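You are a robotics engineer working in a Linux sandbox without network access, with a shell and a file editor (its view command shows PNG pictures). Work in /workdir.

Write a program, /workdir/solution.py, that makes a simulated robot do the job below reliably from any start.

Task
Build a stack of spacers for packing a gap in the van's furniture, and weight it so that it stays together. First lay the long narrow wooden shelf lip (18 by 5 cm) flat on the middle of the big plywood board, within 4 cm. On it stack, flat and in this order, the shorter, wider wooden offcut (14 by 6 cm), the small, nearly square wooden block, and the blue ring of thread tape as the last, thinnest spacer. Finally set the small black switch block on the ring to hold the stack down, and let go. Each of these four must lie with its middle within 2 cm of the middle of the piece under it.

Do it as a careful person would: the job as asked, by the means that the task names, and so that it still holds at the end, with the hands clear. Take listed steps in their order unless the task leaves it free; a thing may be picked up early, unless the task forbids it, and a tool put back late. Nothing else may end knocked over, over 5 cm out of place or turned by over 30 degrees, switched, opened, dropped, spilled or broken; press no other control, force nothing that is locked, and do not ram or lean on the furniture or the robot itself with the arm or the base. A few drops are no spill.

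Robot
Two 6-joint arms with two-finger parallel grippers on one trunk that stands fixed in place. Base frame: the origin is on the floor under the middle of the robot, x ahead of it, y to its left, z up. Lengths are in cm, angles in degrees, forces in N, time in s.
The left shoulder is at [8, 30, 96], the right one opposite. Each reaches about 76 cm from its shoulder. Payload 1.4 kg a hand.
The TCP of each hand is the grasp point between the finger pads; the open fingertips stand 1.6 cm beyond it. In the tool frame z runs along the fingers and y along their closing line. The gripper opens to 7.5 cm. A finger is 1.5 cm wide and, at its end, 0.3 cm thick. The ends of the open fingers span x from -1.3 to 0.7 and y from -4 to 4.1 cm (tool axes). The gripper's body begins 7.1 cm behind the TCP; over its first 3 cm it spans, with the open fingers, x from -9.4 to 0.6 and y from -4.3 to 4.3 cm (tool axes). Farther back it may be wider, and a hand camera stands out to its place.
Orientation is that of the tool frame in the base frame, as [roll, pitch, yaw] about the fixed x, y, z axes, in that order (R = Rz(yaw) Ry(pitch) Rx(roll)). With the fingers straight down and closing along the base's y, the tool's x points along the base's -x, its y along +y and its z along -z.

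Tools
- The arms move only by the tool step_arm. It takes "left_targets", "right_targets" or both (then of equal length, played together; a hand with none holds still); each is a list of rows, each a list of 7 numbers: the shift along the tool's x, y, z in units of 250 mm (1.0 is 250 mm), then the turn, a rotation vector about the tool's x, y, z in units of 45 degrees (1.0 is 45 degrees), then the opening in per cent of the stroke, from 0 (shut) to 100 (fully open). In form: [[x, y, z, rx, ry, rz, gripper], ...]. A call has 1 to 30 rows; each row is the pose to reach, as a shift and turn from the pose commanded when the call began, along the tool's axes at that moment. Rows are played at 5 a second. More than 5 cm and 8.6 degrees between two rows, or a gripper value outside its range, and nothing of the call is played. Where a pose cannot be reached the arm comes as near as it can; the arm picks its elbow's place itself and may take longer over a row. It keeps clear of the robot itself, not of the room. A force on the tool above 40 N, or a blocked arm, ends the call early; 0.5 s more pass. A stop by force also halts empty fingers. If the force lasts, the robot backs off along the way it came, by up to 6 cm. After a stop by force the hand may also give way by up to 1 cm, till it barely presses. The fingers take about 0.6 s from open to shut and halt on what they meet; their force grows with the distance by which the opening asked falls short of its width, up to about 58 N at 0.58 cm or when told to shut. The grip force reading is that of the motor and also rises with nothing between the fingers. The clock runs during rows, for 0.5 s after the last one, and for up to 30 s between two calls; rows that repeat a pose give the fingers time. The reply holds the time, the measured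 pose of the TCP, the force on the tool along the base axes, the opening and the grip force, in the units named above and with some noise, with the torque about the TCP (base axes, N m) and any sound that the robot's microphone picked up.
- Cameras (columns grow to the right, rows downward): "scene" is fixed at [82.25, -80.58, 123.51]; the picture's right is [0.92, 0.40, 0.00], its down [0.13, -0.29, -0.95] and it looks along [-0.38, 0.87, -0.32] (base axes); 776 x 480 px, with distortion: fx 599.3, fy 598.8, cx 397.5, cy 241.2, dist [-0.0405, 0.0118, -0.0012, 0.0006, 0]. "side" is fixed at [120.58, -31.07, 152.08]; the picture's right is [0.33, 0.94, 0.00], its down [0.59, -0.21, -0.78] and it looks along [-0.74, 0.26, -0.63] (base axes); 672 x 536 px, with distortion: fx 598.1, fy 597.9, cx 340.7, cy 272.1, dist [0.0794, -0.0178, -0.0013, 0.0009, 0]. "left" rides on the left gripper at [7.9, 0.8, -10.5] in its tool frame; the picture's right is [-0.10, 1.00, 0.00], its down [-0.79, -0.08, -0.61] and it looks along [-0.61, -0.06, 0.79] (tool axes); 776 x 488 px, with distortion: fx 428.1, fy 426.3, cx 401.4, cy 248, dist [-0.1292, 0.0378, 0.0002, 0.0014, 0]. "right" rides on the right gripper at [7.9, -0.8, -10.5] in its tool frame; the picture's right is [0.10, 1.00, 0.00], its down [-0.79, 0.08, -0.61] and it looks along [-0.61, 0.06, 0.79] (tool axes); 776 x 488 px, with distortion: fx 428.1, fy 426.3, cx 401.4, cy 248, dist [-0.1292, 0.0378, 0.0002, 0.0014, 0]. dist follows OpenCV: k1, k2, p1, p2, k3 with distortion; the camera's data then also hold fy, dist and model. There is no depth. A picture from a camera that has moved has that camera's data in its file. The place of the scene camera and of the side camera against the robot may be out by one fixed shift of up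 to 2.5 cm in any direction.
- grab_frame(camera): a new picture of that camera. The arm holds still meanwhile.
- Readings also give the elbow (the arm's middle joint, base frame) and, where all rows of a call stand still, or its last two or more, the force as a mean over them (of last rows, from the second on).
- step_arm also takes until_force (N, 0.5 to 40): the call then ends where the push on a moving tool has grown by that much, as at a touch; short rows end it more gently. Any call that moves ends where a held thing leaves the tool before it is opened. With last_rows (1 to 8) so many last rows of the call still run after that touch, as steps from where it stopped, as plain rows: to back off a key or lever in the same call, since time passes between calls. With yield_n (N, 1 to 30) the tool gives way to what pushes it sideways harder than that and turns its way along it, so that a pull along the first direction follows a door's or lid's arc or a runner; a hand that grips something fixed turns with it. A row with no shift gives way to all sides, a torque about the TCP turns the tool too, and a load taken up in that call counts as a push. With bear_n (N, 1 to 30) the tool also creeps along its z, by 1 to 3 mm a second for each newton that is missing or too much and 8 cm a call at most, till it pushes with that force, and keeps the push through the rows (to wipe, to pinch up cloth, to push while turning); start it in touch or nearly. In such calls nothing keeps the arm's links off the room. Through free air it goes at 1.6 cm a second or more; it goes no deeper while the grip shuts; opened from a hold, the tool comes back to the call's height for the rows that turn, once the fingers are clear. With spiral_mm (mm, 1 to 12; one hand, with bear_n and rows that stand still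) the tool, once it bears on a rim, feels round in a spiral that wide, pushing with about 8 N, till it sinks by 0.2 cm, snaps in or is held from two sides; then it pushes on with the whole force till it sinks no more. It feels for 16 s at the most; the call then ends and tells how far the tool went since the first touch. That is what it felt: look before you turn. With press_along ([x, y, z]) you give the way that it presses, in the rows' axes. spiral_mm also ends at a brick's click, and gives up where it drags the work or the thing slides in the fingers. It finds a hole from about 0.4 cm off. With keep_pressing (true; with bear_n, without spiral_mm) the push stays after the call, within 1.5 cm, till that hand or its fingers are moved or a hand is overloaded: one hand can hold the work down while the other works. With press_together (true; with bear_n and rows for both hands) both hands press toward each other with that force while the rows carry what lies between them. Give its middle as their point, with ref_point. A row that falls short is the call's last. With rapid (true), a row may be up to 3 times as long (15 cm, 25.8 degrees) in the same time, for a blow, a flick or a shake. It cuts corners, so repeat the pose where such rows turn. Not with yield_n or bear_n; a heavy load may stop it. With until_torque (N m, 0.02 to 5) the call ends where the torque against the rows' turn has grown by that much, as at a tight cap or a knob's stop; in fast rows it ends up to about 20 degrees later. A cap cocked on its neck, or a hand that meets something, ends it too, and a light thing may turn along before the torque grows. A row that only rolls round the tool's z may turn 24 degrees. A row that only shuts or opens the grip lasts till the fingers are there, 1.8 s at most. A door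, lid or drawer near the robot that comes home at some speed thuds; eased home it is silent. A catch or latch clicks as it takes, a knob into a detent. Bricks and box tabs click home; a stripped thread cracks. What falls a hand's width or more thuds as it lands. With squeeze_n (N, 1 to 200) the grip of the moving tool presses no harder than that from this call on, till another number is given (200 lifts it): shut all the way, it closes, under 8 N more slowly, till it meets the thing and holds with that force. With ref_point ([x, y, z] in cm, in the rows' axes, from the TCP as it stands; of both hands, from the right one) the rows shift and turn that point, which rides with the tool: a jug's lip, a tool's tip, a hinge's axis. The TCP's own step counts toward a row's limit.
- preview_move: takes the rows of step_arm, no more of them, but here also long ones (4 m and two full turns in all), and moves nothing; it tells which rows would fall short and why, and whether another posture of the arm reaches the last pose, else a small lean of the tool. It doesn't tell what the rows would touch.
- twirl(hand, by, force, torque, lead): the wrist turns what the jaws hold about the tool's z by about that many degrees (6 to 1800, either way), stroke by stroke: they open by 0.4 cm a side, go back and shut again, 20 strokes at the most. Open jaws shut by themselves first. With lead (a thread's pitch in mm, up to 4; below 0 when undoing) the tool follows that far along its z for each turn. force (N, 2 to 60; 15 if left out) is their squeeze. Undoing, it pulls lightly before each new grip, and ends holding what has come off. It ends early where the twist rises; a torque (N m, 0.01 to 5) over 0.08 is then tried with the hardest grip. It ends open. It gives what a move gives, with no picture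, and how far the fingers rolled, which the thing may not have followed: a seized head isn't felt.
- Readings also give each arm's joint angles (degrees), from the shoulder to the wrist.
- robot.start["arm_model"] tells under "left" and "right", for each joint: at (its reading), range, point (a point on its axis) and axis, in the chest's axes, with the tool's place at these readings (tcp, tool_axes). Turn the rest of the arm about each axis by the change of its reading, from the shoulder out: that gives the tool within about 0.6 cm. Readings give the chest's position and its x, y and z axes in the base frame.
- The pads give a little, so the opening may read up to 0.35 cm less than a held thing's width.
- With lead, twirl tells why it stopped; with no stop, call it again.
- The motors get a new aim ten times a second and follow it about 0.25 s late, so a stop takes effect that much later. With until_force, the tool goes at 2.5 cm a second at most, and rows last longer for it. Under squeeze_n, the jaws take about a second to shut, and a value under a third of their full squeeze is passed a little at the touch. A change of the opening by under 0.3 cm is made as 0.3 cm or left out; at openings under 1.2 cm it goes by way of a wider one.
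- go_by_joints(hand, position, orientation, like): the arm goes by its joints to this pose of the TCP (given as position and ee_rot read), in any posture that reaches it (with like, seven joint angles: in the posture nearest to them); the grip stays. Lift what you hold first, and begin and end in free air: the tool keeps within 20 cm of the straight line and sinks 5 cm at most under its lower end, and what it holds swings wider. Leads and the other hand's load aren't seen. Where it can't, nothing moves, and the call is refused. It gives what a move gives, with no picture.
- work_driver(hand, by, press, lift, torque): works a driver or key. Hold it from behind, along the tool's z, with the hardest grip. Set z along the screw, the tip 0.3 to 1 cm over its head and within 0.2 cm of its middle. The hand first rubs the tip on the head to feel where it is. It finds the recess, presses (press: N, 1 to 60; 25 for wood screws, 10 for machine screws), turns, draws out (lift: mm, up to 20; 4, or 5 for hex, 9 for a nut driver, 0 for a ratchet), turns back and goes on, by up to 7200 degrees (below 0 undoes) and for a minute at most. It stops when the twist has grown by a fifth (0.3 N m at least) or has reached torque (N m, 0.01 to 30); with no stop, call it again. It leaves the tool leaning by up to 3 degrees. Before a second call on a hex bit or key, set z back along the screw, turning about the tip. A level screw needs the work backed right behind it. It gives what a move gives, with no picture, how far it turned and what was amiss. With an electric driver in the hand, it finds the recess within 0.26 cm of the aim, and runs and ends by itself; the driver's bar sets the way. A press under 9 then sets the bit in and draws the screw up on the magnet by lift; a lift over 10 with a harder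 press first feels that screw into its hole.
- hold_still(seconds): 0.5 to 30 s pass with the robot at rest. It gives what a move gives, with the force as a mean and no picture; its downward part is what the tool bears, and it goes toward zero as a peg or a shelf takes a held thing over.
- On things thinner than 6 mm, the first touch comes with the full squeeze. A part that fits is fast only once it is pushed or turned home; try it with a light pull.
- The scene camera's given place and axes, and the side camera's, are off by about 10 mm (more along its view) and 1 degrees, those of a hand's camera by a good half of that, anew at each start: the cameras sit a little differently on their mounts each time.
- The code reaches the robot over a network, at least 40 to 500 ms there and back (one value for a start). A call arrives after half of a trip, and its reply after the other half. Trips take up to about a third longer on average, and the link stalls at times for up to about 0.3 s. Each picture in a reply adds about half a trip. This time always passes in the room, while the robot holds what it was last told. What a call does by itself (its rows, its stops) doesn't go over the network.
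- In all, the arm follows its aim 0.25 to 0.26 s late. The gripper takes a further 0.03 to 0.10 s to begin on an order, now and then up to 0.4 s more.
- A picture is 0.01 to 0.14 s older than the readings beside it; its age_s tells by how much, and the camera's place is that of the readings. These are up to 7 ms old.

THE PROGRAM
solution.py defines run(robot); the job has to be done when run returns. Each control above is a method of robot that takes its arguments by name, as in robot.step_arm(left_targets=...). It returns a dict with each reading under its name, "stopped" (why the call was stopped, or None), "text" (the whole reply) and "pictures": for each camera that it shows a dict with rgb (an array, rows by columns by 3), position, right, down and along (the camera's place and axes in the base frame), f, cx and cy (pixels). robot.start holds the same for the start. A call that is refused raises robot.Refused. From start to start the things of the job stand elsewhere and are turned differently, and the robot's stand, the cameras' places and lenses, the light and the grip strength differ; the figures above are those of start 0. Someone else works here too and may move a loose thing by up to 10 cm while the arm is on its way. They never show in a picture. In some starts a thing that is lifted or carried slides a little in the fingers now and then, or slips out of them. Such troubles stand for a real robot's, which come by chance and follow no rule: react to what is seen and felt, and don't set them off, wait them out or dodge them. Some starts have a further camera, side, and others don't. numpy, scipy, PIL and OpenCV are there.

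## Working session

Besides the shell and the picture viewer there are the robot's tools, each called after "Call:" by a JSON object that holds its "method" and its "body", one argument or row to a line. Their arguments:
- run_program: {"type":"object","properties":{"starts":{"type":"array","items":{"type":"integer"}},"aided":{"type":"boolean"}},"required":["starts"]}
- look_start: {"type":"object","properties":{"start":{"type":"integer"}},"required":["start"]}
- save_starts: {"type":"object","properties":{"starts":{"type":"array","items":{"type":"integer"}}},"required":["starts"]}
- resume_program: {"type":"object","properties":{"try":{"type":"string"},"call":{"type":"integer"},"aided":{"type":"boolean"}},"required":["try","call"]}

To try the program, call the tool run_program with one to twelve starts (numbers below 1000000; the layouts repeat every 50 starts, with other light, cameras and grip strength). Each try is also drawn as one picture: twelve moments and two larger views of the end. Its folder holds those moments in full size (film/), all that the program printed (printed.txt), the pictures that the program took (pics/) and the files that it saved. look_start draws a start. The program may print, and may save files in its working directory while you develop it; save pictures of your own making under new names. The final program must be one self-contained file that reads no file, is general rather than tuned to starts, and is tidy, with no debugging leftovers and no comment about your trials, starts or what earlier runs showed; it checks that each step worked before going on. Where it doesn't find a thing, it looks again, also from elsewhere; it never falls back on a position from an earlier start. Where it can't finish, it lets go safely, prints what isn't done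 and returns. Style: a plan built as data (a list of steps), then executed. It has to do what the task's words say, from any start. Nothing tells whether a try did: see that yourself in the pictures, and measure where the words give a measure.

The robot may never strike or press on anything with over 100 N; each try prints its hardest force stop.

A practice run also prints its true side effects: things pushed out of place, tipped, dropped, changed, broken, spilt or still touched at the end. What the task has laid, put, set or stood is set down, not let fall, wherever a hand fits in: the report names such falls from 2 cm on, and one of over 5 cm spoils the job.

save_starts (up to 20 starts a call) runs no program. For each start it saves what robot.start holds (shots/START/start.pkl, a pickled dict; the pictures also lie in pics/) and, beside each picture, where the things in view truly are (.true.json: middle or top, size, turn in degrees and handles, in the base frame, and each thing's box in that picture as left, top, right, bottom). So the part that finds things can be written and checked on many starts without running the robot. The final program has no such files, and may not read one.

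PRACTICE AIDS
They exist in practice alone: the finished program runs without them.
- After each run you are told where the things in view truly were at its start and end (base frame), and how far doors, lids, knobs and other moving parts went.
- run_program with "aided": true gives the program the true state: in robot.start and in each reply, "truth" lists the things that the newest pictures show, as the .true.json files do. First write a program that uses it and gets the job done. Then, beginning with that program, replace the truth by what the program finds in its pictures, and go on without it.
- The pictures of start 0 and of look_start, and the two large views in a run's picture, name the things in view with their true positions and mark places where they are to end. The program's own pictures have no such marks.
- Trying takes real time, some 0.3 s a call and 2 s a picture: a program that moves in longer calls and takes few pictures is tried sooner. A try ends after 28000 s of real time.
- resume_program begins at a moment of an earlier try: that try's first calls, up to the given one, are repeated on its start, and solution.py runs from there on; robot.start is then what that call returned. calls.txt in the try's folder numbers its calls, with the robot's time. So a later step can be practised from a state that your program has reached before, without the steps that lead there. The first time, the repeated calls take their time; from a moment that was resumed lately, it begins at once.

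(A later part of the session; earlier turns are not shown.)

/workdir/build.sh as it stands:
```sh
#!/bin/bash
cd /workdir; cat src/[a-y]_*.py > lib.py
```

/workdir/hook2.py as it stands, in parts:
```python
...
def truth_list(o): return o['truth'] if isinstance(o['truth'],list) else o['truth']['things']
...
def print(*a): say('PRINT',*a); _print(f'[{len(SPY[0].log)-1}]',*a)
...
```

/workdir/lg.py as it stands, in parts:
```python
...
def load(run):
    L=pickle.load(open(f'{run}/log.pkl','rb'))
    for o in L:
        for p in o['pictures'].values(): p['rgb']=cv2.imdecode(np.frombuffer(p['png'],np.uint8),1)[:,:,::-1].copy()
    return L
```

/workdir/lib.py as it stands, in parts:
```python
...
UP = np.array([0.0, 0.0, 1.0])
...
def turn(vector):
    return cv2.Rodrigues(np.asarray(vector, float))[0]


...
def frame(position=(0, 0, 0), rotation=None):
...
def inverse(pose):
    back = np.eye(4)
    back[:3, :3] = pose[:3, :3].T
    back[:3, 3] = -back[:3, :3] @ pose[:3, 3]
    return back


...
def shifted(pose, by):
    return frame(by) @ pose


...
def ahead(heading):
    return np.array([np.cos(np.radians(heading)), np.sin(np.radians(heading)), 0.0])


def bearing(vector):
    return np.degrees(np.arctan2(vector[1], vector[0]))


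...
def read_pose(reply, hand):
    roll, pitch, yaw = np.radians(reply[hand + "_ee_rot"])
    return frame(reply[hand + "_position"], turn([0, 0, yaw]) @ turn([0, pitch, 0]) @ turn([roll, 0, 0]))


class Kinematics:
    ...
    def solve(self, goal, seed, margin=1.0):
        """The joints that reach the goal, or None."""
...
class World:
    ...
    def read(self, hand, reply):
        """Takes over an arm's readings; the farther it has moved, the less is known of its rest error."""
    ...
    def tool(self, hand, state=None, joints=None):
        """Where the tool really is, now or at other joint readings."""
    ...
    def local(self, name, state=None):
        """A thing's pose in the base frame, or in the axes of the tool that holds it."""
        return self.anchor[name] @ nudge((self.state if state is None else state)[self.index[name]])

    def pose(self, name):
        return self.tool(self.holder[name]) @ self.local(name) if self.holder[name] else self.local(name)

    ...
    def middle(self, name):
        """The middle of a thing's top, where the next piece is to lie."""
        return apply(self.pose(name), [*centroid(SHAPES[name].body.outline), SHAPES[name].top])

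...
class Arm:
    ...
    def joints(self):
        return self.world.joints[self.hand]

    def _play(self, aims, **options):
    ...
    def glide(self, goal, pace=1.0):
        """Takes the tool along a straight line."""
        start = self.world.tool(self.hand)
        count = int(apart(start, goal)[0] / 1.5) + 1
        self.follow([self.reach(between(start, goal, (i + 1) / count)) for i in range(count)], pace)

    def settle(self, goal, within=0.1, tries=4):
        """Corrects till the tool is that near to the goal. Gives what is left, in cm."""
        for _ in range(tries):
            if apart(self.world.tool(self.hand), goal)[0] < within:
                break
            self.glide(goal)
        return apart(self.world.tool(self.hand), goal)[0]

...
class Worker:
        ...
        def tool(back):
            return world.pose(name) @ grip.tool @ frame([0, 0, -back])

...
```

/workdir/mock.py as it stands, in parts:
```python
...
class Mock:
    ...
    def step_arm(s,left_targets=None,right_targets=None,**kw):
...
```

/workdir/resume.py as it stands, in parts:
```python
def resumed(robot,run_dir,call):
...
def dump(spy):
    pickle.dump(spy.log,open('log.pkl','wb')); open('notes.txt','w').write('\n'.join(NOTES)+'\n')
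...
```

```bash
cd /workdir; cat src/h_plan.py hook2.py resume.py exp8.py z1.py j2.py ed.py
```

```text
# ---------------------------------------------------------------- choosing grips and places

TILTS = (28, 34, 39, 43, 46, 49, 52, 55, 58, 61, 65)
SLANTS = (0, 12, -12, 24, -24, 36, -36, 48, -48, 60, -60)     # of the fingers' heading against the arm's
HOVER, APPROACH, EASY_REACH = 2.2, 7.5, 60.5


@dataclass
class Grip:
    hand: str
    tool: np.ndarray     # the tool's pose in the thing's axes
    cost: float


@dataclass
class Spot:
    """Where a piece's middle is to come to lie, and on what; None is the bench."""
    point: np.ndarray
    under: str = None
    cost: float = 0.0


def grip_frame(shape, direction, short, tilt):
    """The tool with its tips just over the thing's underside, so far short of its middle."""
    sine, cosine = np.sin(np.radians(tilt)), np.cos(np.radians(tilt))
    tips = 0.3 if shape.body.high < 2.5 else 0.8
    position = UP * (tips + 0.5 * sine + 1.6 * cosine) - ahead(direction) * (1.6 * sine - 0.5 * cosine - 0.3 + short)
    return tool_frame(position, direction, tilt)


def strain(joints):
    """The cost of an arm that is nearly stretched, or of a wrist that is bent far sideways."""
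    return max(0, 46 - joints[2]) / 10 + ((joints[4] - 90) / 45) ** 2


def grips(world, name, pose):
    """The ways to take hold of a thing that lies in this pose, each still to be checked."""
    shape, found = SHAPES[name], []
    for hand in HANDS:
        outward = bearing(pose[:3, 3] - world.kinematics[hand].points[0]) - yaw_of(pose)
        for direction in (0, 90, 180, 270) if shape.period else [outward + slant for slant in SLANTS[:7]]:
            width, length = shape.span(ahead(direction + 90)), shape.span(ahead(direction))
            if width < FULL_OPENING - 0.4 and abs(wrap(direction - outward)) < 100:
                shorts = np.arange(0, length / 2 - 1.2, max(length / 8, 1.0) - 0.01) if shape.body.tone == "wood" else [0]
                found += [Grip(hand, grip_frame(shape, direction, short, tilt),
                               abs(tilt - 42) / 25 + max(tilt - 56, 0) / 4 + 4 * short / length + 3 * (width > 6.5))
                          for short, tilt in product(shorts, TILTS)]
    return sorted(found, key=lambda grip: grip.cost)


def awkwardness(world, name, pose, under):
    """The cost of a piece that overhangs what is under it, or that crowds the things on the bench."""
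    rim, cost = apply(pose, SHAPES[name].rim), 0.0
    if under:
        points = apply(inverse(world.pose(under)), rim) * [1, 1, 0] + 0.5 * UP
        cost += 1.5 * (SHAPES[under].body.distance(points) > 0.6).mean()
    elif rim[:, 0].min() < world.bench_edge + 2:
        return np.inf
    for other in set(world.anchor) - {name, under, "board" if under else None}:
        if not world.holder[other] and world.pose(other)[2, 3] < BENCH_Z + 1:
            points = apply(inverse(world.pose(other)), rim) * [1, 1, 0] + 0.5 * UP
            cost += 0.8 * max(0, 2.5 - SHAPES[other].body.distance(points).min())
    return cost


def best_goal(world, name, hand, tool, spots, limit=np.inf):
    """For a piece that is held with the tool so: the cheapest pose on one of the spots, and its cost."""
    room, best = Room(world, hand, without=name, opening=FULL_OPENING), (None, limit)
    least_room, margin = (-0.4, 1) if world.holder[name] else (LEAST_ROOM, 4)
    for spot, slant in product(spots, SLANTS):
        if spot.cost + (slant / 75) ** 2 >= best[1]:
            continue
        goal = flat(*spot.point, room.outward(spot.point) + slant - bearing(tool[:, 2] - tool[:, 0]))
        cost = spot.cost + awkwardness(world, name, goal, spot.under)
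        if cost >= best[1] or room.of_hand(goal @ tool) < least_room or room.of_thing(name, shifted(goal, UP)) < 0.7:
            continue
        joints = room.posture(shifted(goal @ tool, HOVER * UP), margin)
        if joints is not None:
            cost += strain(joints) + room.tightness(goal @ tool) + 10 * max(0, 0.1 - room.of_hand(goal @ tool))
            best = (goal, cost) if cost < best[1] else best
    return best


def best_grip(world, name, spots, failed=()):
    """The cheapest grip with which a thing can be both taken and laid on one of the spots, and its cost."""
    pose, best = world.pose(name), (None, np.inf)
    rooms = {hand: Room(world, hand, opening=FULL_OPENING) for hand in HANDS}
    for grip in grips(world, name, pose):
        if grip.cost >= best[1]:
            break
        room, tool = rooms[grip.hand], pose @ grip.tool
        if min(room.of_hand(tool @ frame([0, 0, -back])) for back in (0, 1.5, 3, 5)) < LEAST_ROOM:
            continue
        joints = room.posture(tool)
        if joints is not None and room.posture(tool @ frame([0, 0, -APPROACH]), margin=5) is not None:
            cost = grip.cost + strain(joints) + room.tightness(tool)
            cost += sum(other.hand == grip.hand and apart(other.tool, grip.tool)[1] < 7 for other in failed)
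            goal, more = best_goal(world, name, grip.hand, grip.tool, spots, best[1] - cost)
            if goal is not None:
                best = grip, cost + more
    return best


def spots_on(world, under, slack):
    """The middle of a thing's top; where that is at the end of the arms' reach, a point up to slack nearer."""
    middle = world.middle(under)
    reach = min(np.linalg.norm((middle - arm.points[0])[:2]) for arm in world.kinematics.values())
    nearer = np.clip(reach - EASY_REACH, 0, slack)
    return [Spot(middle - way * ahead(bearing(middle)), under, way - nearer) for way in sorted({nearer, slack})]


def spots_on_bench(world, name):
    """Free places along the bench's front, where a piece is easy to take again."""
    x, y = world.bench_edge + 4 + SHAPES[name].span(ahead(0)) / 2, world.pose(name)[1, 3]
    return [Spot(np.array([x, across, BENCH_Z]), None, abs(across - y) / 30 + abs(across) / 30) for across in range(-32, 33, 4)]


def side_view(world, hand, point):
    """The joints from which a hand's camera best sees a point across the other arm's work, or None."""
    room, best = Room(world, hand), (None, np.inf)
    across = bearing(world.tool(OTHER[hand])[:, 2]) + 90
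    for slant, distance, tilt in product(SLANTS, (11, 13, 16), (36, 42)):
        heading = room.outward(point) + slant
        tool = tool_frame(point - distance * ahead(heading) + (distance / 3 + 0.5) * UP, heading, tilt)
        joints = room.posture(tool)
        if joints is not None and room.of_hand(tool) > 2 and room.of_arms(joints) > 3:
            cost = abs(wrap(heading - across, 180)) / 25 + distance / 8 + strain(joints) / 2
            best = (joints, cost) if cost < best[1] else best
    return best[0]


def pulls(world, name):
    """Ways to hook a side of a thing and draw it in: the hook's place, and the thing's poses on the way."""
    shape, pose = SHAPES[name], world.pose(name)
    for direction, travel in product((0, 90, 180, 270), (4, 6, 8)):
        out, along = ahead(direction), ahead(direction + 90)
        depth, length = shape.span(out), shape.span(along)
        for lever in (0, length / 2 - 2, 2 - length / 2) if length > 10 else (0,):
            # Pushed off its middle, a sliding thing turns about a point on the other side.
            pivot = -(length ** 2 + depth ** 2) / 12 / (lever or 1e-3)
            angle = np.degrees(travel / (lever - pivot))
            swings = [frame(pivot * along) @ flat(0, 0, 0, share * angle) @ frame(-pivot * along)
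                      for share in np.linspace(0, 1, 5)]
            yield out * depth / 2 + lever * along, out, [pose @ swing for swing in swings]


def hook_path(room, hook, out, poses, tilt):
    """The poses of the shut fingers that come down behind the hook's place and follow it, or None."""
    heading, (sine, cosine) = room.outward(apply(poses[0], hook)), ahead(tilt)[[1, 0]]
    if (poses[0][:3, :3] @ out) @ ahead(heading) < 0.6:
        return None
    offset = UP * (0.6 + 0.5 * sine + 1.6 * cosine) + ahead(heading) * (1.3 * np.tan(np.radians(tilt + 8)) - 1.6 * sine + 0.5 * cosine)
    path = [tool_frame(apply(pose, hook) + offset, heading, tilt) for pose in poses]
    path = [shifted(path[0], 1.3 * ahead(heading) + height * UP) for height in (3.5, 0)] + path
    return path if all(room.of_hand(tool) > LEAST_ROOM and room.posture(tool) is not None for tool in path) else None


def best_pull(world, name, spots):
    """The hand and the path that best draw a thing to where it can be taken, or None."""
    saved, best = world.save(), (None, np.inf)
    for hand, (hook, out, poses) in product(HANDS, list(pulls(world, name))):
        room = Room(world, hand, opening=0, without=name)
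        if any(room.of_thing(name, shifted(pose, UP)) < min(0.9, room.of_thing(name, shifted(poses[0], UP))) for pose in poses):
            continue
        path = next(filter(None, (hook_path(room, hook, out, poses, tilt) for tilt in (36, 42, 46, 50))), None)
        if path and poses[-1][0, 3] > world.bench_edge + 6:
            world.put(name, poses[-1], LAID)
            cost = min(best_grip(world, name, spots)[1], np.linalg.norm(poses[-1][:3, 3] - room.shoulder))
            cost += apart(path[2], path[-1])[0] / 8
            world.restore(saved)
            best = ((hand, path), cost) if cost < best[1] else best
    return best[0]


# ---- development only
import pickle, traceback, os
np.set_printoptions(precision=2, suppress=True, linewidth=220)
NAMES={'plywood offcut':'board','shelf lip':'lip','bamboo offcut':'offcut','mounting block':'block','thread tape':'ring','switch block':'switch'}
def truth_list(o): return o['truth'] if isinstance(o['truth'],list) else o['truth']['things']
def slim(r):
    o={k:v for k,v in r.items() if k!='pictures'}
    o['pictures']={c:dict(p) for c,p in r.get('pictures',{}).items()}
    for p in o['pictures'].values(): p['png']=cv2.imencode('.png',np.asarray(p.pop('rgb'))[:,:,::-1])[1].tobytes()
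    return o
CAP=520; NOTES=[]; SPY=[]; WORKER=[]
def snap(k):
    w=k.world
    return pickle.dumps(dict(saved=w.save(),joints=w.joints,loads=w.loads,opening=w.opening,edge=w.bench_edge,seated=k.eyes.seated,doubted=k.eyes.doubted,width=k.width,given_seat=w.given_seat,
        arms={h:{a:getattr(x,a) for a in ('command','aim','lag','way','grip')} for h,x in k.arms.items()}))
class Spy:
    def __init__(s,robot): s._r=robot; s.start=robot.start; s.Refused=robot.Refused; s.log=[dict(slim(robot.start),call='start')]; s.truth={}; s.time=0
    def __getattr__(s,k):
        def f(**kw):
            if len(s.log)>CAP: raise RuntimeError('call cap')
            before=snap(WORKER[0]) if WORKER else None
            r=getattr(s._r,k)(**kw); s.log.append(dict(slim(r),call=k,args=kw,before=before)); s.time=r.get('time',s.time)
            if k=='grab_frame' and r.get('truth'): s.truth.update({NAMES[t['name']]:t for t in truth_list(r) if t['name'] in NAMES})
            if r.get('stopped'): say('STOPPED',r['stopped'])
            return r
        return f
def say(*a): NOTES.append(f'{len(SPY[0].log)-1} {SPY[0].time:.0f}s '+' '.join(map(str,a)))
def draw(w,pic,hand,text=''):
    im=np.ascontiguousarray(pic.rgb[:,:,::-1].astype(np.uint8))
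    st=w._strokes(pic,hand,[n for n in w.anchor]+['fingers'])
    if len(st.owner):
        a,b=w._pixels(pic,hand,st,np.array([st.a,st.b]),w.state); n,off,cl,wo=w._measure(pic,hand,st,2.5)
        for p,q,o,c,k in zip(a,b,off,cl,wo):
            if k>0: cv2.line(im,tuple((((p*.75+q*.25)+.5)*16-8).astype(int).tolist()),tuple((((p*.25+q*.75)+.5)*16-8).astype(int).tolist()),(0,255,0) if abs(o)<1.5 and c>.3 else (0,0,255),1,cv2.LINE_AA,4)
    cv2.putText(im,text,(5,20),0,.7,(0,255,255),2)
    return im
REFITS=[]
def note(kind,k,*a):
    w=k.world; T=SPY[0].truth
    if kind=='refit':
        tag={id(None):'=',id(SLID):'S',id(NUDGED):'N',id(TIPPED):'T'}.get(id(a[1]),'?')
        REFITS.append((a[0][:3] if a[1] is None else '')+f'{tag}{a[2].met:.0f}/{a[2].due:.0f}')
    elif kind=='look':
        hand,pic=a; lost=sorted(k.doubted); f=w.fits(pic,hand,list(w.anchor))
        say('look',hand[0],'*' if hand not in k.seated else '',' '.join(f'{n[:3]}{x.share:.2f}/{x.due:.0f}' for n,x in f.items() if x.due>3),'|',' '.join(REFITS),'DOUBT '+str(lost) if lost else ''); REFITS.clear()
        os.makedirs('looks',exist_ok=True); cv2.imwrite(f'looks/{len(SPY[0].log)-1:03d}.jpg',draw(w,pic,hand,str(len(SPY[0].log)-1)),[1,85])
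    elif kind=='error':
        s=''
        if a[1] and a[0] in T: s=f" true {np.array(T[a[0]]['centre'][:2])} {T[a[0]]['foot_top_z'][0]} tilt {T[a[0]]['tilt']}"
        say('  seen' if a[1] else '  felt',a[0],a[2],f'lean {lean_of(w.pose(a[0])):.1f}',s)
    elif kind=='grip':
        t=w.pose(a[0])@a[1].tool; say('GRIP',a[0],a[1].hand,f'at {w.pose(a[0])[:3,3]} yaw {yaw_of(w.pose(a[0])):.0f} hd {bearing(t[:,2]):.0f} tilt {180-lean_of(t):.0f} short {np.linalg.norm(a[1].tool[:2,3]):.1f} edge {w.bench_edge:.1f}')
    elif kind=='gripped': say('gripped',a[0],f'{k.width[a[1]]:.2f} of {a[2]:.2f}')
    else: say(kind.upper(),*[x for x in a if isinstance(x,str)])
_run=run; _init=Worker.__init__; _print=print
def _new_init(s,r): _init(s,r); WORKER[:]=[s]
Worker.__init__=_new_init
def print(*a): say('PRINT',*a); _print(f'[{len(SPY[0].log)-1}]',*a)
def run(robot):
    spy=Spy(robot); SPY[:]=[spy]
    try: _run(spy)
    except Exception: say(traceback.format_exc()); _print(traceback.format_exc()[-600:])
    finally:
        if WORKER:
            w=WORKER[0].world
            for n in w.anchor: say('END',n,w.pose(n)[:3,3],f'lean {lean_of(w.pose(n)):.1f}')
        pickle.dump(spy.log,open('log.pkl','wb')); open('notes.txt','w').write('\n'.join(NOTES)+'\n')

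def resumed(robot,run_dir,call):
    L=pickle.load(open(f'/workdir/runs/{run_dir}/log.pkl','rb'))
    st=dict(L[0]); st['pictures']={c:dict(p,rgb=cv2.imdecode(np.frombuffer(p['png'],np.uint8),1)[:,:,::-1].copy()) for c,p in L[0]['pictures'].items()}
    spy=Spy(robot); SPY[:]=[spy]; spy.start=st; spy.log[0]=L[0]
    k=Worker(spy); w=k.world; b=pickle.loads(L[call+(L[call]['call']!='grab_frame' or L[call+1]['call']=='grab_frame')]['before'])
    w.restore(b['saved']); w.joints,w.loads,w.opening,w.bench_edge,w.given_seat=b['joints'],b['loads'],b['opening'],b['edge'],b['given_seat']
    k.eyes.seated,k.eyes.doubted,k.width=b['seated'],b['doubted'],b['width']
    for h,x in b['arms'].items():
        for a,v in x.items(): setattr(k.arms[h],a,v)
    return spy,k,w
def dump(spy):
    pickle.dump(spy.log,open('log.pkl','wb')); open('notes.txt','w').write('\n'.join(NOTES)+'\n')
def tell(spy,cam,tag,names=('thread tape',)):
    r=spy.grab_frame(camera=cam)
    _print(tag,[(t['centre'],t.get('foot_top_z'),t.get('tilt')) for t in truth_list(r) if t['name'] in names])
def run(robot):
    spy,k,w=resumed(robot,'012_start7',232); a=k.arms['right']; t0=w.tool('right'); hd=ahead(bearing(t0[:,2]))
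    try:
        for d in (0.4,0.8,1.2,1.6,2.0,2.5,3.0):
            a._play([a.kinematics.solve(shifted(a.command,-(0.4 if d<2.1 else .5)*UP),a.aim)]*3); tell(spy,'left',f"press {d} F {spy.log[-1]['right_ft_force']}")
        a.glide(shifted(t0,1.5*UP)); tell(spy,'left','up')
        for off in (3.9,3.6,3.3,3.0,2.6):
            a.settle(shifted(t0,.8*UP-off*hd),within=.15); a.glide(shifted(t0,-.6*UP-off*hd),.25); tell(spy,'left',f'off {off}')
            a.glide(shifted(t0,.8*UP-off*hd))
    finally: dump(spy)
from j2 import *
def pic_of(L,i):
    h,p=next(iter(L[i]['pictures'].items())); p=dict(p,rgb=cv2.imdecode(np.frombuffer(p['png'],np.uint8),1)[:,:,::-1].copy()); return h,Picture(p)
def zoom(w,pic,h,point,names,half=(110,55),s=4,text=''):
    c=pic.project(apply(inverse(w.camera(h)),point)); x,y=np.rint(c).astype(int)-half; x=max(x,0); y=max(y,0)
    im=(255*(pic.rgb[y:y+2*half[1],x:x+2*half[0],::-1]/255.)**.65).astype(np.uint8); im=cv2.resize(im,None,fx=s,fy=s,interpolation=cv2.INTER_CUBIC)
    st=w._strokes(pic,h,names)
    if len(st.owner):
        a,b=w._pixels(pic,h,st,np.array([st.a,st.b]),w.state)
        for p,q in zip(a,b):
            f=lambda v: tuple((((v-[x,y])+.5)*s*16-8).astype(int).tolist())
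            cv2.line(im,f(p*.7+q*.3),f(p*.3+q*.7),(0,255,0),1,cv2.LINE_AA,4)
    cv2.putText(im,text,(5,20),0,.7,(0,255,255),2); return im
if __name__=='__main__':
    L=pickle.load(open(f'runs/{sys.argv[1]}/log.pkl','rb')); ims=[]
    for i in map(int,sys.argv[2:]):
        w=revive(L,i+1); h,pic=pic_of(L,i); ims.append(zoom(w,pic,h,w.middle('block'),['block','ring'],half=(97,55),text=str(i)))
    cv2.imwrite('v/a.png',mont(ims,2))
from dev import *
def revive(L,i):
    st=dict(L[0]); st['pictures']={c:dict(p,rgb=cv2.imdecode(np.frombuffer(p['png'],np.uint8),1)[:,:,::-1].copy()) for c,p in L[0]['pictures'].items()}
    w=World(st); b=pickle.loads(L[i]['before']); w.restore(b['saved']); w.joints,w.loads,w.opening,w.bench_edge,w.given_seat=b['joints'],b['loads'],b['opening'],b['edge'],b['given_seat']
    return w
if __name__=='__main__':
  for s in (2,0):
    L=pickle.load(open(f'runs/011_start{s}/log.pkl','rb')); w=revive(L,len(L)-1)
    h=w.holder['lip']; print(s,h,len(L),inverse(w.local('lip')),w.joints[h])
    tool=inverse(w.local('lip')); room=Room(w,h,without='lip',opening=7.5); sp=spots_on(w,'board',2.2)[0]
    for sl in SLANTS[:5]:
        g=flat(*sp.point,room.outward(sp.point)+sl-bearing(tool[:,2]-tool[:,0]))
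        print(sl,room.of_hand(g@tool),room.of_thing('lip',shifted(g,UP)),room.posture(shifted(g@tool,HOVER*UP)))
def sub(f,a,b,n=1):
    f=f if '/' in f else '/workdir/src/'+f
    s=open(f).read(); assert s.count(a)>=1,(f,a); assert n==0 or s.count(a)==n,(f,a,s.count(a)); open(f,'w').write(s.replace(a,b))
```

```bash
cd /workdir; python3 - <<'E'
import json,glob
f=sorted(glob.glob('shots/0/*true.json')+glob.glob('shots/0/pics/*true.json'))[0]; print(f)
d=json.load(open(f)); d=d if isinstance(d,list) else d['things']
for t in d:
    if any(k in t['name'] for k in ('block','tape','nut')): print(t)
E
sed -n '/^2[0-4][0-9] /p' runs/012_start7/notes.txt | cut -c1-170; cat runs/013_start7/printed.txt runs/014_start7/printed.txt | cut -c1-200
```

```text
shots/0/pics/000_left.true.json
{'name': 'mounting block', 'centre': [53.0, -17.0, 90.9], 'size': [7.0, 6.0, 1.9], 'yaw': 90.0, 'tilt': 0, 'foot_top_z': [90.0, 91.9]}
{'name': 'thread tape', 'centre': [53.0, -5.0, 90.8], 'size': [5.4, 5.4, 1.5], 'yaw': 90.0, 'tilt': 0, 'foot_top_z': [90.0, 91.5]}
{'name': 'switch block', 'centre': [53.0, 7.0, 91.5], 'size': [5.5, 4.0, 3.0], 'yaw': 90.0, 'tilt': 0, 'foot_top_z': [90.0, 93.0], 'box': [-3, 460, 93, 505]}
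{'name': 'first pronged nut', 'centre': [53.0, -17.0, 92.5], 'moves': 'slides', 'axis': [0.0, 0.0, -1.0], 'now': 0.0, 'shut_open': [0.0, 0.8]}
202 361s look r  boa0.94/45 off0.92/16 rin1.00/14 swi0.78/15 blo0.76/7 lip0.93/26 | rin=14/14 
208 372s look r  boa0.99/8 rin1.00/14 blo0.79/39 lip0.73/5 | rin=14/14 blo=31/39 N31/39 
209 372s look l  boa0.86/18 off0.97/29 rin0.88/6 blo0.91/26 lip0.97/23 | blo=23/26 rin=6/6 
209 372s   seen ring [ 0.02 -0.02  2.21] lean 0.1  true [63.8 -1. ] 100.6 tilt 0
212 375s look r  boa0.98/13 off0.98/5 rin1.00/14 blo0.87/54 lip0.90/24 | rin=14/14 blo=47/54 N47/54 
213 375s look l  boa0.84/18 off0.90/29 rin0.98/7 blo0.90/22 lip1.00/23 | blo=20/23 N19/22 rin=5/7 ?7/7 
213 375s   seen ring [0.11 0.11 0.53] lean 0.2  true [63.8 -0.9] 99.0 tilt 0
213 375s   felt ring [0.11 0.11 0.53] lean 0.2 
214 378s   felt ring [0.07 0.1  0.58] lean 0.3 
215 379s   felt ring [0.01 0.06 0.55] lean 0.6 
216 380s   felt ring [-0.    0.07  0.55] lean 0.6 
217 381s   felt ring [-0.    0.07  0.54] lean 0.6 
218 382s   felt ring [-0.02 -0.08  0.49] lean 1.3 
219 382s   felt ring [0.04 0.08 0.39] lean 1.0 
220 384s   felt ring [-0.11 -0.03  0.07] lean 1.5 
221 385s   felt ring [-0.19 -0.04  0.2 ] lean 1.7 
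222 386s   felt ring [-0.04 -0.1   0.55] lean 0.2 
223 387s   felt ring [ 0.01 -0.04  0.72] lean 0.4 
224 387s look r  boa1.00/13 off0.94/5 rin1.00/14 blo0.90/54 lip0.87/21 | rin=14/14 blo=48/54 N48/54 
225 387s look l  boa0.96/18 off0.86/29 rin0.96/7 blo0.88/24 lip1.00/23 | blo=21/24 N21/24 rin=7/7 
225 387s   seen ring [-0.03 -0.01  0.68] lean 0.4  true [63.7 -1. ] 99.1 tilt 0
225 387s   felt ring [-0.03 -0.01  0.68] lean 0.4 
226 390s   felt ring [ 0.12  0.07 -0.06] lean 0.2 
227 392s   felt ring [0.08 0.04 0.18] lean 0.4 
228 393s   felt ring [0.05 0.05 0.26] lean 0.4 
229 394s   felt ring [0.05 0.02 0.21] lean 0.3 
230 395s   felt ring [-0.01  0.01 -0.06] lean 0.5 
231 395s look r  boa0.99/14 off0.94/8 rin1.00/14 blo0.90/49 lip0.89/29 | rin=14/14 blo=44/49 N45/49 
232 395s look l  boa0.98/18 off0.92/29 rin0.94/7 blo0.95/18 lip1.00/23 | blo=17/18 rin=7/7 
232 395s   seen ring [-0.01  0.05  0.01] lean 0.4  true [63.7 -1. ] 98.4 tilt 0
232 395s   felt ring [-0.01  0.05  0.01] lean 0.4 
232 395s RELEASE ring right
236 400s look r  boa1.00/15 off0.93/6 rin0.58/23 blo0.95/34 lip0.82/21 | rin=13/23 N13/22 T12/22 blo=32/34 
237 400s look l  boa0.95/19 off0.91/29 rin0.98/16 blo0.94/18 lip1.00/23 | rin=9/16 N10/16 T16/16 blo=17/18 
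237 400s GRIP ring left at [63.62 -0.65 98.34] yaw -7 hd -60 tilt 64 short 0.9 edge 46.2
242 410s look l  boa0.99/5 off0.90/26 rin0.99/21 blo0.90/28 | rin=21/21 
245 414s look l  boa0.95/7 off0.88/37 rin0.92/18 blo0.92/36 | rin=17/18 
248 417s look l  boa0.95/8 off0.91/62 rin0.93/26 blo0.93/32 lip0.91/17 | rin=24/26 
press 0.4 F [0.3, 0.5, 2.7] [([64.0, -0.7, 99.1], [97.1, 101.0], 19)]
press 0.8 F [2.5, 1.4, 1.9] [([64.0, -0.7, 99.1], [97.1, 101.0], 19)]
press 1.2 F [0.9, 0.9, 0.7] [([64.0, -0.7, 99.1], [97.1, 101.0], 19)]
press 1.6 F [1.6, 1.1, 1.8] [([64.0, -0.7, 99.1], [97.1, 101.0], 19)]
press 2.0 F [2.0, 1.9, 2.3] [([64.0, -0.7, 99.1], [97.1, 101.0], 19)]
press 2.5 F [4.7, 1.7, 3.4] [([64.0, -0.7, 99.1], [97.1, 101.0], 19)]
press 3.0 F [3.7, 2.7, 3.5] [([64.0, -0.7, 99.1], [97.1, 101.0], 19)]
up [([64.0, -0.7, 99.1], [97.1, 101.0], 19)]
off 3.9 [([64.0, -0.7, 99.1], [97.1, 101.0], 19)]
off 3.6 [([64.0, -0.7, 99.1], [97.1, 101.0], 19)]
off 3.3 [([64.0, -0.7, 99.1], [97.1, 101.0], 19)]
off 3.0 [([64.0, -0.7, 99.1], [97.1, 101.0], 19)]
off 2.6 [([64.0, -0.7, 99.1], [97.1, 101.0], 19)]
press 0.4 F [2.9, 1.1, 3.2] [([63.9, -0.9, 99.2], [98.4, 100.0], 1)]
press 0.8 F [-3.5, -1.1, 0.4] [([64.2, -0.7, 99.2], [98.4, 100.0], 1)]
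press 1.2 F [3.3, 0.9, 3.7] [([64.2, -0.7, 99.2], [98.4, 100.0], 1)]
press 1.6 F [6.0, 3.4, 4.2] [([64.5, -0.6, 99.2], [98.4, 100.0], 0)]
press 2.0 F [5.0, 2.7, 4.8] [([64.7, -0.5, 99.2], [98.4, 100.0], 0)]
press 2.5 F [4.2, 1.6, 4.8] [([64.7, -0.5, 99.2], [98.4, 100.0], 1)]
press 3.0 F [4.8, 3.0, 4.6] [([65.0, -0.4, 99.2], [98.4, 100.0], 1)]
up [([63.7, -1.0, 100.9], [99.7, 102.0], 6)]
off 3.9 [([60.2, -2.7, 98.8], [97.6, 99.9], 6)]
off 3.6 [([60.8, -2.5, 99.4], [98.4, 100.5], 5)]
off 3.3 [([61.1, -2.3, 99.4], [98.4, 100.3], 4)]
off 3.0 [([61.2, -2.2, 99.4], [98.4, 100.3], 3)]
off 2.6 [([61.7, -2.0, 99.3], [98.4, 100.2], 3)]
```

```bash
cd /workdir; cat > exp9.py <<'E'
def run(robot):
    spy,k,w=resumed(robot,'012_start7',232); a=k.arms['right']; t0=w.tool('right'); hd=ahead(bearing(t0[:,2]))
    N=('thread tape','first pronged nut','mounting block')
    def tell2(tag):
        r=spy.grab_frame(camera='left')
        _print(tag,[(t['centre'],t.get('foot_top_z'),t.get('tilt'),t.get('now')) for t in truth_list(r) if t['name'] in N])
    try:
        tell2('start')
        for n,mm in ((5,3),(8,5)):
            down=(inverse(a.command)[:3,:3]@-UP).tolist()
            r=spy.step_arm(right_targets=[[0,0,0,0,0,0,0]]*5,bear_n=n,spiral_mm=mm,press_along=down)
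            _print(r['text'][:700]); tell2(f'spiral {n} {mm}')
            w.read('right',r); a.command,a.aim=read_pose(r,'right'),a.joints.copy()
            a.glide(shifted(t0,1.0*UP)); a.settle(shifted(t0,.3*UP-.3*hd)); tell2('back')
    finally: dump(spy)
E
./build.sh; cat lib.py hook2.py resume.py exp9.py > solution.py
```

```text
(no output)
```

Call:
{"method": "resume_program", "body": {
  "try": "012_start7",
  "call": 232,
  "aided": true
}}

```text
start 7: the program ran to its end; ended at 442 s after 17 calls; force stops 0; side effects: ptfe tape is still touched; picture: runs/015_start7/film.png
truly, at the start (base frame, cm): shelf lip middle [64.3, 31.8, 90.9], turned 76.0 degrees; plywood offcut middle [65.7, -1.8, 90.9], turned 42.0 degrees; bamboo offcut middle [62.7, -28.6, 90.9], turned 180.0 degrees; mounting block middle [53.0, -12.0, 90.9], turned 90.0 degrees; thread tape middle [53.0, 0.0, 90.8], turned 90.0 degrees; switch block middle [53.0, 12.0, 91.5], turned 90.0 degrees; first pronged nut middle [53.0, -12.0, 92.5], slid to 0.0 (shut 0.0, open 0.8); strip fuse middle [77.0, 37.0, 90.6], turned -93.0 degrees; relays drawer middle [68.5, -9.3, 74.8], slid to 0.0 (shut 0.0, open 36.8); wire connector middle [77.0, -12.0, 90.8], turned -60.0 degrees; pliers drawer middle [68.8, -57.8, 76.5], slid to 0.0 (shut 0.0, open 36.8); strip fuse middle [81.0, 37.0, 90.6], turned -93.0 degrees; insulating tape middle [77.0, 9.0, 90.9], turned -90.0 degrees; wire connector middle [80.0, -16.0, 90.8], turned -100.0 degrees; main bench second door middle [51.9, 39.2, 48.4], turned to 0.0 degrees (shut 0.0, open 105.0); test probe middle [81.5, 24.5, 90.5], turned 180.0 degrees
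truly, at the end (base frame, cm): shelf lip middle [64.3, -1.5, 92.7], turned -64.0 degrees; plywood offcut middle [65.7, -1.8, 90.9], turned 42.0 degrees; bamboo offcut middle [63.8, -1.4, 94.6], turned -142.0 degrees; mounting block middle [62.7, -1.3, 96.5], turned 115.0 degrees; thread tape middle [63.7, -1.0, 99.0], turned 82.0 degrees; switch block middle [53.0, 12.0, 91.5], turned 90.0 degrees; first pronged nut middle [62.7, -1.3, 98.1], slid to 0.01 (shut 0.0, open 0.8); test battery middle [79.0, 0.0, 92.7], turned -93.0 degrees; insulating tape middle [77.0, 9.0, 90.9], turned -90.0 degrees; wire connector middle [77.0, -12.0, 90.8], turned -60.0 degrees; wire connector middle [80.0, -16.0, 90.8], turned -100.0 degrees; test battery middle [86.5, 0.0, 92.7], turned -91.0 degrees; test probe middle [81.5, 17.5, 90.5], turned -180.0 degrees; cable lug middle [88.6, -16.6, 91.1], turned -86.0 degrees; test probe middle [81.5, 24.5, 90.5], turned 180.0 degrees; cable lug middle [92.4, -16.6, 91.1], turned -91.0 degrees
truly, parts that move: first pronged nut slides from 0 (shut) to 8 (open) mm: 0 at the start, 0 to 0.1 on the way, 0.1 at the end; relays drawer slides from 0 (shut) to 368 (open) mm: 0 at the start, 0 to 0 on the way, 0 at the end; pliers drawer slides from 0 (shut) to 368 (open) mm: 0 at the start, 0 to 0 on the way, 0 at the end; main bench second door turns from 0 (shut) to 105 (open) degrees: 0 at the start, 0 to 0 on the way, 0 at the end
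start [([63.6, -1.1, 96.5], [95.6, 97.5], 0, None), ([63.7, -1.0, 99.2], [98.4, 100.0], 0, None), ([63.6, -1.1, 98.1], None, None, 0.0)]
time: 408.2
left_position: [55.86, 9.0, 102.97]
left_ee_rot: [178.2, 40.8, 126.4]
left_ft_force: [-0.7, 0.2, -0.7]
left_mean force: [-2.21, 0.83, -0.35]
left_wrist_torque: [0.01, 0.0, 0.02]
left_opening: 7.5
left_grip_force: 0.2
left_joint angles: [18.8, 41.2, 0.0, 42.8, 59.8, 69.7, -27.4]
left_elbow: [24.39, 23.8, 115.9]
right_position: [65.09, -1.04, 99.82]
right_ee_rot: [-178.0, 70.4, -149.2]
right_ft_force: [0.4, 0.4, -0.3]
right_mean force: [3.35, 1.68, 5.67]
right_wrist_torque: [0.08, -0.08, -0.03]
right_opening: 5.29
right_grip_force: 10.1
right_joint angles: [25.4, 42.1, 0.0, 69.8, -2.3, 86.9, -1.8]
right_elbow: [23.8, -21.49, 115.6]
right joints allow a turn about the tool's z of: [
spiral 5 3 [([63.7, -1.0, 96.5], [95.6, 97.5], 0, None), ([65.4, -0.3, 99.2], [97.1, 101.2], 20, None), ([63.7, -1.0, 98.1], None, None, 0.0)]
back [([63.4, -1.2, 96.5], [95.6, 97.5], 0, None), ([63.5, -1.1, 100.0], [97.3, 102.6], 32, None), ([63.4, -1.2, 98.1], None, None, 0.0)]
time: 435.5
left_position: [55.86, 8.98, 102.96]
left_ee_rot: [178.2, 40.8, 126.4]
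left_ft_force: [-1.0, -0.1, -0.2]
left_mean force: [-0.24, 0.2, -0.07]
left_wrist_torque: [-0.05, 0.0, -0.01]
left_opening: 7.5
left_grip_force: 0.0
left_joint angles: [18.8, 41.2, 0.0, 42.8, 59.8, 69.8, -27.4]
left_elbow: [24.39, 23.8, 115.9]
right_position: [64.22, -1.05, 99.25]
right_ee_rot: [-178.5, 69.8, -149.2]
right_ft_force: [1.5, -0.1, 4.1]
right_mean force: [2.68, 0.92, 5.26]
right_wrist_torque: [0.05, -0.03, 0.07]
right_opening: 5.29
right_grip_force: 10.3
right_joint angles: [25.7, 40.5, 0.0, 73.2, -3.5, 86.7, -1.8]
right_elbow: [23.32, -21.69, 116.09]
right joints allow a turn about the tool's z o
spiral 8 5 [([63.7, -0.8, 96.5], [95.6, 97.5], 0, None), ([64.7, -0.5, 98.9], [97.0, 100.9], 19, None), ([63.7, -0.8, 98.1], None, None, 0.01)]
back [([62.7, -1.3, 96.5], [95.6, 97.5], 0, None), ([63.7, -1.0, 99.0], [97.0, 100.9], 19, None), ([62.7, -1.3, 98.1], None, None, 0.01)]
```

```bash
cd /workdir; cat > t1.py <<'E'
import pickle,sys,glob
for run in sys.argv[1:]:
    L=pickle.load(open(f'runs/{run}/log.pkl','rb')); last=None
    for i,r in enumerate(L):
        if r.get('truth') and r['call']=='grab_frame':
            T=r['truth'] if isinstance(r['truth'],list) else r['truth']['things']; T={t['name']:t for t in T}
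            if 'thread tape' in T and T['thread tape']['centre'][2]>96 and 'mounting block' in T:
                a,b=T['thread tape'],T['mounting block']; s=T.get('switch block')
                row=(a['centre'],a['tilt'],b['centre'],round(r['left_opening']),round(r['right_opening']),s['centre'] if s and s['centre'][2]>96 else None)
                if row!=last and a['centre'][2]<b['centre'][2]+2.85: print(run,i,*row)
                last=row
E
python3 t1.py 012_start2 012_start0 012_start7 011_start0 011_start2 011_start7 2>&1 | head -70
```

```text
Traceback (most recent call last):
  File "/workdir/t1.py", line 9, in <module>
    row=(a['centre'],a['tilt'],b['centre'],round(r['left_opening']),round(r['right_opening']),s['centre'] if s and s['centre'][2]>96 else None)
                                                 ~^^^^^^^^^^^^^^^^
KeyError: 'left_opening'
```

```bash
cd /workdir; sed -i "s/round(r\['left_opening'\]),round(r\['right_opening'\])/op/; s/        if r.get('truth') and/        if 'left_opening' in r: op=(r['left_opening']>7,r['right_opening']>7)\n        if r.get('truth') and/" t1.py; python3 t1.py 012_start2 012_start0 012_start7 011_start0 011_start2 011_start7 2>&1 | head -70
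```

```text
012_start2 199 [57.1, -1.5, 99.2] 1 [57.0, -1.4, 96.5] (False, True) None
012_start2 204 [57.3, -1.7, 99.1] 19 [57.0, -1.4, 96.5] (True, True) None
012_start2 243 [57.1, -1.4, 99.3] 0 [57.0, -1.3, 96.5] (True, False) None
012_start2 248 [57.1, -1.5, 99.2] 7 [57.0, -1.3, 96.5] (True, True) None
012_start2 288 [57.0, -1.3, 99.2] 1 [57.0, -1.2, 96.5] (True, False) None
012_start2 297 [57.0, -1.3, 99.2] 1 [57.0, -1.2, 96.5] (True, False) None
012_start2 302 [56.8, -1.3, 99.1] 10 [57.0, -1.2, 96.5] (True, True) None
012_start2 339 [57.1, -1.2, 99.2] 1 [57.0, -1.3, 96.5] (True, False) None
012_start2 344 [57.1, -1.2, 99.2] 0 [57.0, -1.3, 96.5] (True, True) None
012_start2 361 [57.1, -1.2, 99.2] 0 [57.0, -1.3, 96.5] (False, True) [39.5, 12.3, 96.1]
012_start2 367 [57.1, -1.2, 99.2] 0 [57.0, -1.3, 96.5] (False, True) [56.9, -1.2, 103.7]
012_start2 371 [57.1, -1.2, 99.2] 0 [57.0, -1.3, 96.5] (False, True) [57.0, -1.2, 101.6]
012_start2 372 [57.1, -1.2, 99.2] 0 [57.0, -1.3, 96.5] (False, True) [57.0, -1.2, 101.7]
012_start2 374 [57.1, -1.2, 99.2] 0 [57.0, -1.3, 96.5] (False, True) [57.0, -1.2, 102.3]
012_start2 377 [57.1, -1.2, 99.2] 0 [57.0, -1.3, 96.5] (False, True) [57.1, -1.2, 101.5]
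012_start2 382 [57.1, -1.2, 99.2] 0 [57.0, -1.3, 96.5] (False, True) [56.8, -1.1, 101.5]
012_start2 389 [57.1, -1.2, 99.2] 0 [57.0, -1.3, 96.5] (False, True) [57.0, -1.2, 102.4]
012_start2 395 [57.1, -1.2, 99.2] 1 [57.0, -1.3, 96.5] (False, True) [57.1, -1.2, 102.3]
012_start2 398 [57.1, -1.2, 99.2] 1 [57.0, -1.3, 96.5] (False, True) [57.0, -1.1, 102.4]
012_start2 402 [57.1, -1.2, 99.2] 0 [57.0, -1.3, 96.5] (False, True) [57.1, -1.2, 101.8]
012_start2 406 [57.1, -1.2, 99.2] 0 [57.0, -1.3, 96.5] (False, True) [57.1, -1.2, 101.5]
012_start2 411 [57.1, -1.2, 99.2] 0 [57.0, -1.3, 96.5] (True, True) [57.1, -1.3, 101.5]
012_start0 178 [63.6, -6.2, 99.2] 1 [63.5, -6.2, 96.5] (True, True) None
012_start0 195 [63.6, -6.2, 99.2] 1 [63.5, -6.2, 96.5] (True, False) None
012_start0 201 [63.6, -6.2, 99.2] 1 [63.5, -6.2, 96.5] (True, False) [63.5, -6.1, 103.2]
012_start0 202 [63.6, -6.2, 99.2] 1 [63.5, -6.2, 96.5] (True, False) [63.5, -6.1, 103.3]
012_start0 204 [63.6, -6.2, 99.2] 1 [63.5, -6.2, 96.5] (True, False) [63.5, -6.1, 102.1]
012_start0 209 [63.6, -6.2, 99.2] 1 [63.5, -6.2, 96.5] (True, False) [63.6, -6.2, 102.2]
012_start0 218 [63.6, -6.2, 99.2] 1 [63.5, -6.2, 96.5] (True, False) [63.6, -6.1, 102.0]
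012_start0 221 [63.6, -6.2, 99.2] 1 [63.5, -6.2, 96.5] (True, False) [63.7, -6.2, 102.0]
012_start0 224 [63.6, -6.2, 99.2] 1 [63.5, -6.2, 96.5] (True, False) [63.7, -6.2, 102.1]
012_start0 229 [63.6, -6.2, 99.2] 2 [63.5, -6.2, 96.5] (True, False) [63.8, -6.1, 101.5]
012_start0 230 [63.6, -6.2, 99.2] 2 [63.5, -6.2, 96.5] (True, False) [63.8, -6.1, 101.6]
012_start0 234 [63.6, -6.2, 99.2] 2 [63.5, -6.2, 96.5] (True, True) [63.8, -6.1, 101.5]
012_start7 231 [63.7, -1.0, 99.2] 0 [63.6, -1.1, 96.5] (True, False) None
012_start7 236 [64.0, -0.7, 99.1] 19 [63.6, -1.1, 96.5] (True, True) None
012_start7 280 [63.7, -1.1, 99.2] 2 [63.6, -1.1, 96.5] (False, True) None
012_start7 285 [63.7, -1.0, 99.2] 3 [63.6, -1.1, 96.5] (True, True) None
012_start7 301 [63.7, -1.0, 99.2] 3 [63.6, -1.1, 96.5] (True, False) None
012_start7 307 [63.7, -1.0, 99.2] 3 [63.6, -1.1, 96.5] (True, False) [63.8, -0.9, 103.3]
012_start7 310 [63.7, -1.0, 99.2] 3 [63.6, -1.1, 96.5] (True, False) [63.8, -0.9, 101.9]
012_start7 311 [63.7, -1.0, 99.2] 3 [63.6, -1.1, 96.5] (True, False) [63.7, -0.9, 101.9]
012_start7 313 [63.7, -1.0, 99.2] 1 [63.6, -1.1, 96.5] (True, False) [63.9, -1.0, 101.5]
012_start7 322 [63.7, -1.0, 99.2] 1 [63.6, -1.1, 96.5] (True, False) [63.7, -1.0, 101.8]
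012_start7 326 [63.7, -1.0, 99.2] 1 [63.6, -1.1, 96.5] (True, False) [63.8, -0.9, 101.5]
012_start7 331 [63.9, -0.9, 99.1] 19 [63.6, -1.1, 96.5] (True, True) None
011_start7 176 [64.6, -1.1, 99.2] 0 [64.4, -1.1, 96.5] (True, False) None
011_start7 191 [64.7, -1.0, 99.2] 0 [64.4, -1.1, 96.5] (True, False) None
011_start7 195 [64.8, -1.0, 99.2] 7 [64.4, -1.1, 96.5] (True, True) None
011_start7 214 [64.8, -1.0, 99.2] 7 [64.4, -1.1, 96.5] (False, True) None
011_start7 219 [64.8, -1.0, 99.2] 7 [64.4, -1.1, 96.5] (False, True) [37.4, 35.8, 103.7]
011_start7 222 [64.8, -1.0, 99.2] 7 [64.4, -1.1, 96.5] (False, True) [37.4, 35.9, 103.7]
011_start7 226 [64.8, -1.0, 99.2] 7 [64.4, -1.1, 96.5] (False, True) [37.4, 35.9, 103.6]
011_start7 233 [64.8, -1.0, 99.2] 7 [64.4, -1.1, 96.5] (False, True) [37.4, 35.9, 103.5]
011_start7 250 [64.8, -1.0, 99.2] 7 [64.4, -1.1, 96.5] (False, True) [37.4, 35.9, 103.4]
011_start7 256 [64.8, -1.0, 99.2] 7 [64.4, -1.1, 96.5] (False, True) [37.4, 36.0, 103.4]
011_start7 294 [64.8, -1.0, 99.2] 7 [64.4, -1.1, 96.5] (False, True) [37.4, 36.0, 103.3]
011_start7 328 [64.8, -1.0, 99.2] 7 [64.4, -1.1, 96.5] (False, True) [37.5, 36.0, 103.3]
011_start7 358 [64.8, -1.0, 99.2] 7 [64.4, -1.1, 96.5] (False, True) [37.5, 35.9, 103.3]
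011_start7 367 [64.8, -1.0, 99.2] 7 [64.4, -1.1, 96.5] (False, True) None
011_start7 377 [64.8, -1.0, 99.2] 7 [64.4, -1.1, 96.5] (True, True) None
011_start7 569 [64.5, -1.1, 99.2] 0 [64.4, -1.2, 96.5] (True, False) None
011_start7 573 [64.7, -0.9, 99.1] 19 [64.4, -1.2, 96.5] (True, True) None
011_start7 618 [64.5, -1.4, 99.2] 2 [64.4, -1.2, 96.5] (False, True) None
011_start7 628 [64.5, -1.5, 99.2] 2 [64.3, -1.2, 96.5] (False, True) None
011_start7 658 [64.5, -1.4, 99.2] 4 [64.3, -1.2, 96.5] (False, True) None
```

```bash
cd /workdir; cat >> resume.py <<'E'
def tell2(spy,cam,tag):
    r=spy.grab_frame(camera=cam); T={t['name']:t for t in truth_list(r)}
    a,b,n=T.get('thread tape'),T.get('mounting block'),T.get('first pronged nut'); s=T.get('switch block')
    F=[x for x in spy.log if 'right_ft_force' in x][-1]
    _print(tag,'ring',np.array(a['centre'])-b['centre'] if a and b else None,a and a['tilt'],'block',b and b['centre'],n and n['now'],'F',F['left_ft_force'],F['right_ft_force'],
       ('switch',np.array(s['centre'])-b['centre'],s['tilt']) if s and b and s['centre'][2]>96 else '')
def push(a,by):
    a._play([a.kinematics.solve(shifted(a.command,by),a.aim)]*3)
E
cat > exp9.py <<'E'
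def run(robot):
    spy,k,w=resumed(robot,'012_start7',232); a=k.arms['right']; t0=w.tool('right'); hd=ahead(bearing(t0[:,2])); nut=w.middle('block')
    _print('hd',hd)
    try:
        def tool(ang,fw,up): return frame(nut+fw*hd+up*UP,turn(np.radians(ang)*np.cross(UP,hd))@w.pose('ring')[:3,:3]*0+turn(np.radians(ang)*np.cross(UP,hd))@r0)@inverse(w.local('ring'))
        r0=w.pose('ring')[:3,:3]
        a.glide(shifted(t0,1.5*UP)); a.settle(tool(14,.25,1.2)); a.settle(tool(14,.25,.4),within=.1); tell2(spy,'left','over')
        for i in range(3): push(a,-.4*UP-.15*hd); tell2(spy,'left',f'down {i}')
        for i in range(6): push(a,-.3*hd); tell2(spy,'left',f'back {i}')
        for i in range(6): push(a,-.5*UP-.3*hd); tell2(spy,'left',f'press {i}')
    finally: dump(spy)
E
cat lib.py hook2.py resume.py exp9.py > solution.py
```

```text
(no output)
```

Call:
{"method": "resume_program", "body": {
  "try": "012_start7",
  "call": 232,
  "aided": true
}}

```text
start 7: the program crashed; ended at 397 s after 1 calls; force stops 0; side effects: ptfe tape is still touched; picture: runs/016_start7/film.png
truly, at the start (base frame, cm): shelf lip middle [64.3, 31.8, 90.9], turned 76.0 degrees; plywood offcut middle [65.7, -1.8, 90.9], turned 42.0 degrees; bamboo offcut middle [62.7, -28.6, 90.9], turned 180.0 degrees; mounting block middle [53.0, -12.0, 90.9], turned 90.0 degrees; thread tape middle [53.0, 0.0, 90.8], turned 90.0 degrees; switch block middle [53.0, 12.0, 91.5], turned 90.0 degrees; first pronged nut middle [53.0, -12.0, 92.5], slid to 0.0 (shut 0.0, open 0.8); strip fuse middle [77.0, 37.0, 90.6], turned -93.0 degrees; relays drawer middle [68.5, -9.3, 74.8], slid to 0.0 (shut 0.0, open 36.8); wire connector middle [77.0, -12.0, 90.8], turned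 -60.0 degrees; pliers drawer middle [68.8, -57.8, 76.5], slid to 0.0 (shut 0.0, open 36.8); strip fuse middle [81.0, 37.0, 90.6], turned -93.0 degrees; insulating tape middle [77.0, 9.0, 90.9], turned -90.0 degrees; wire connector middle [80.0, -16.0, 90.8], turned -100.0 degrees; main bench second door middle [51.9, 39.2, 48.4], turned to 0.0 degrees (shut 0.0, open 105.0); test probe middle [81.5, 24.5, 90.5], turned 180.0 degrees
truly, at the end (base frame, cm): shelf lip middle [64.3, -1.6, 92.7], turned -64.0 degrees; plywood offcut middle [65.7, -1.8, 90.9], turned 42.0 degrees; bamboo offcut middle [63.8, -1.4, 94.6], turned -142.0 degrees; mounting block middle [63.6, -1.1, 96.5], turned 117.0 degrees; thread tape middle [63.7, -1.0, 100.4], turned 84.0 degrees; switch block middle [53.0, 12.0, 91.5], turned 90.0 degrees; first pronged nut middle [63.6, -1.1, 98.1], slid to 0.0 (shut 0.0, open 0.8); test battery middle [79.0, 0.0, 92.7], turned -93.0 degrees; insulating tape middle [77.0, 9.0, 90.9], turned -90.0 degrees; wire connector middle [77.0, -12.0, 90.8], turned -60.0 degrees; wire connector middle [80.0, -16.0, 90.8], turned -100.0 degrees; test battery middle [86.5, 0.0, 92.7], turned -91.0 degrees; test probe middle [81.5, 17.5, 90.5], turned -180.0 degrees; cable lug middle [88.6, -16.6, 91.1], turned -86.0 degrees; test probe middle [81.5, 24.5, 90.5], turned 180.0 degrees; cable lug middle [92.4, -16.6, 91.1], turned -91.0 degrees
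truly, parts that move: first pronged nut slides from 0 (shut) to 8 (open) mm: 0 at the start, 0 to 0 on the way, 0 at the end; relays drawer slides from 0 (shut) to 368 (open) mm: 0 at the start, 0 to 0 on the way, 0 at the end; pliers drawer slides from 0 (shut) to 368 (open) mm: 0 at the start, 0 to 0 on the way, 0 at the end; main bench second door turns from 0 (shut) to 105 (open) degrees: 0 at the start, 0 to 0 on the way, 0 at the end
hd [0.89 0.45 0.  ]
Traceback (most recent call last):
  File "solution.py", line 1770, in run
    a.glide(shifted(t0,1.5*UP)); a.settle(tool(14,.25,1.2)); a.settle(tool(14,.25,.4),within=.1); tell2(spy,'left','over')
                                 ~~~~~~~~^^^^^^^^^^^^^^^^^^
  File "solution.py", line 954, in settle
    self.glide(goal)
    ~~~~~~~~~~^^^^^^
  File "solution.py", line 947, in glide
    self.follow([self.reach(between(start, goal, (i + 1) / count)) for i in range(count)], pace)
                 ~~~~~~~~~~^^^^^^^^^^^^^^^^^^^^^^^^^^^^^^^^^^^^^^^
  File "solution.py", line 940, in reach
    raise Trouble(f"the {self.hand} arm can't reach there")
<run_path>.Trouble: the right arm can't reach there
```

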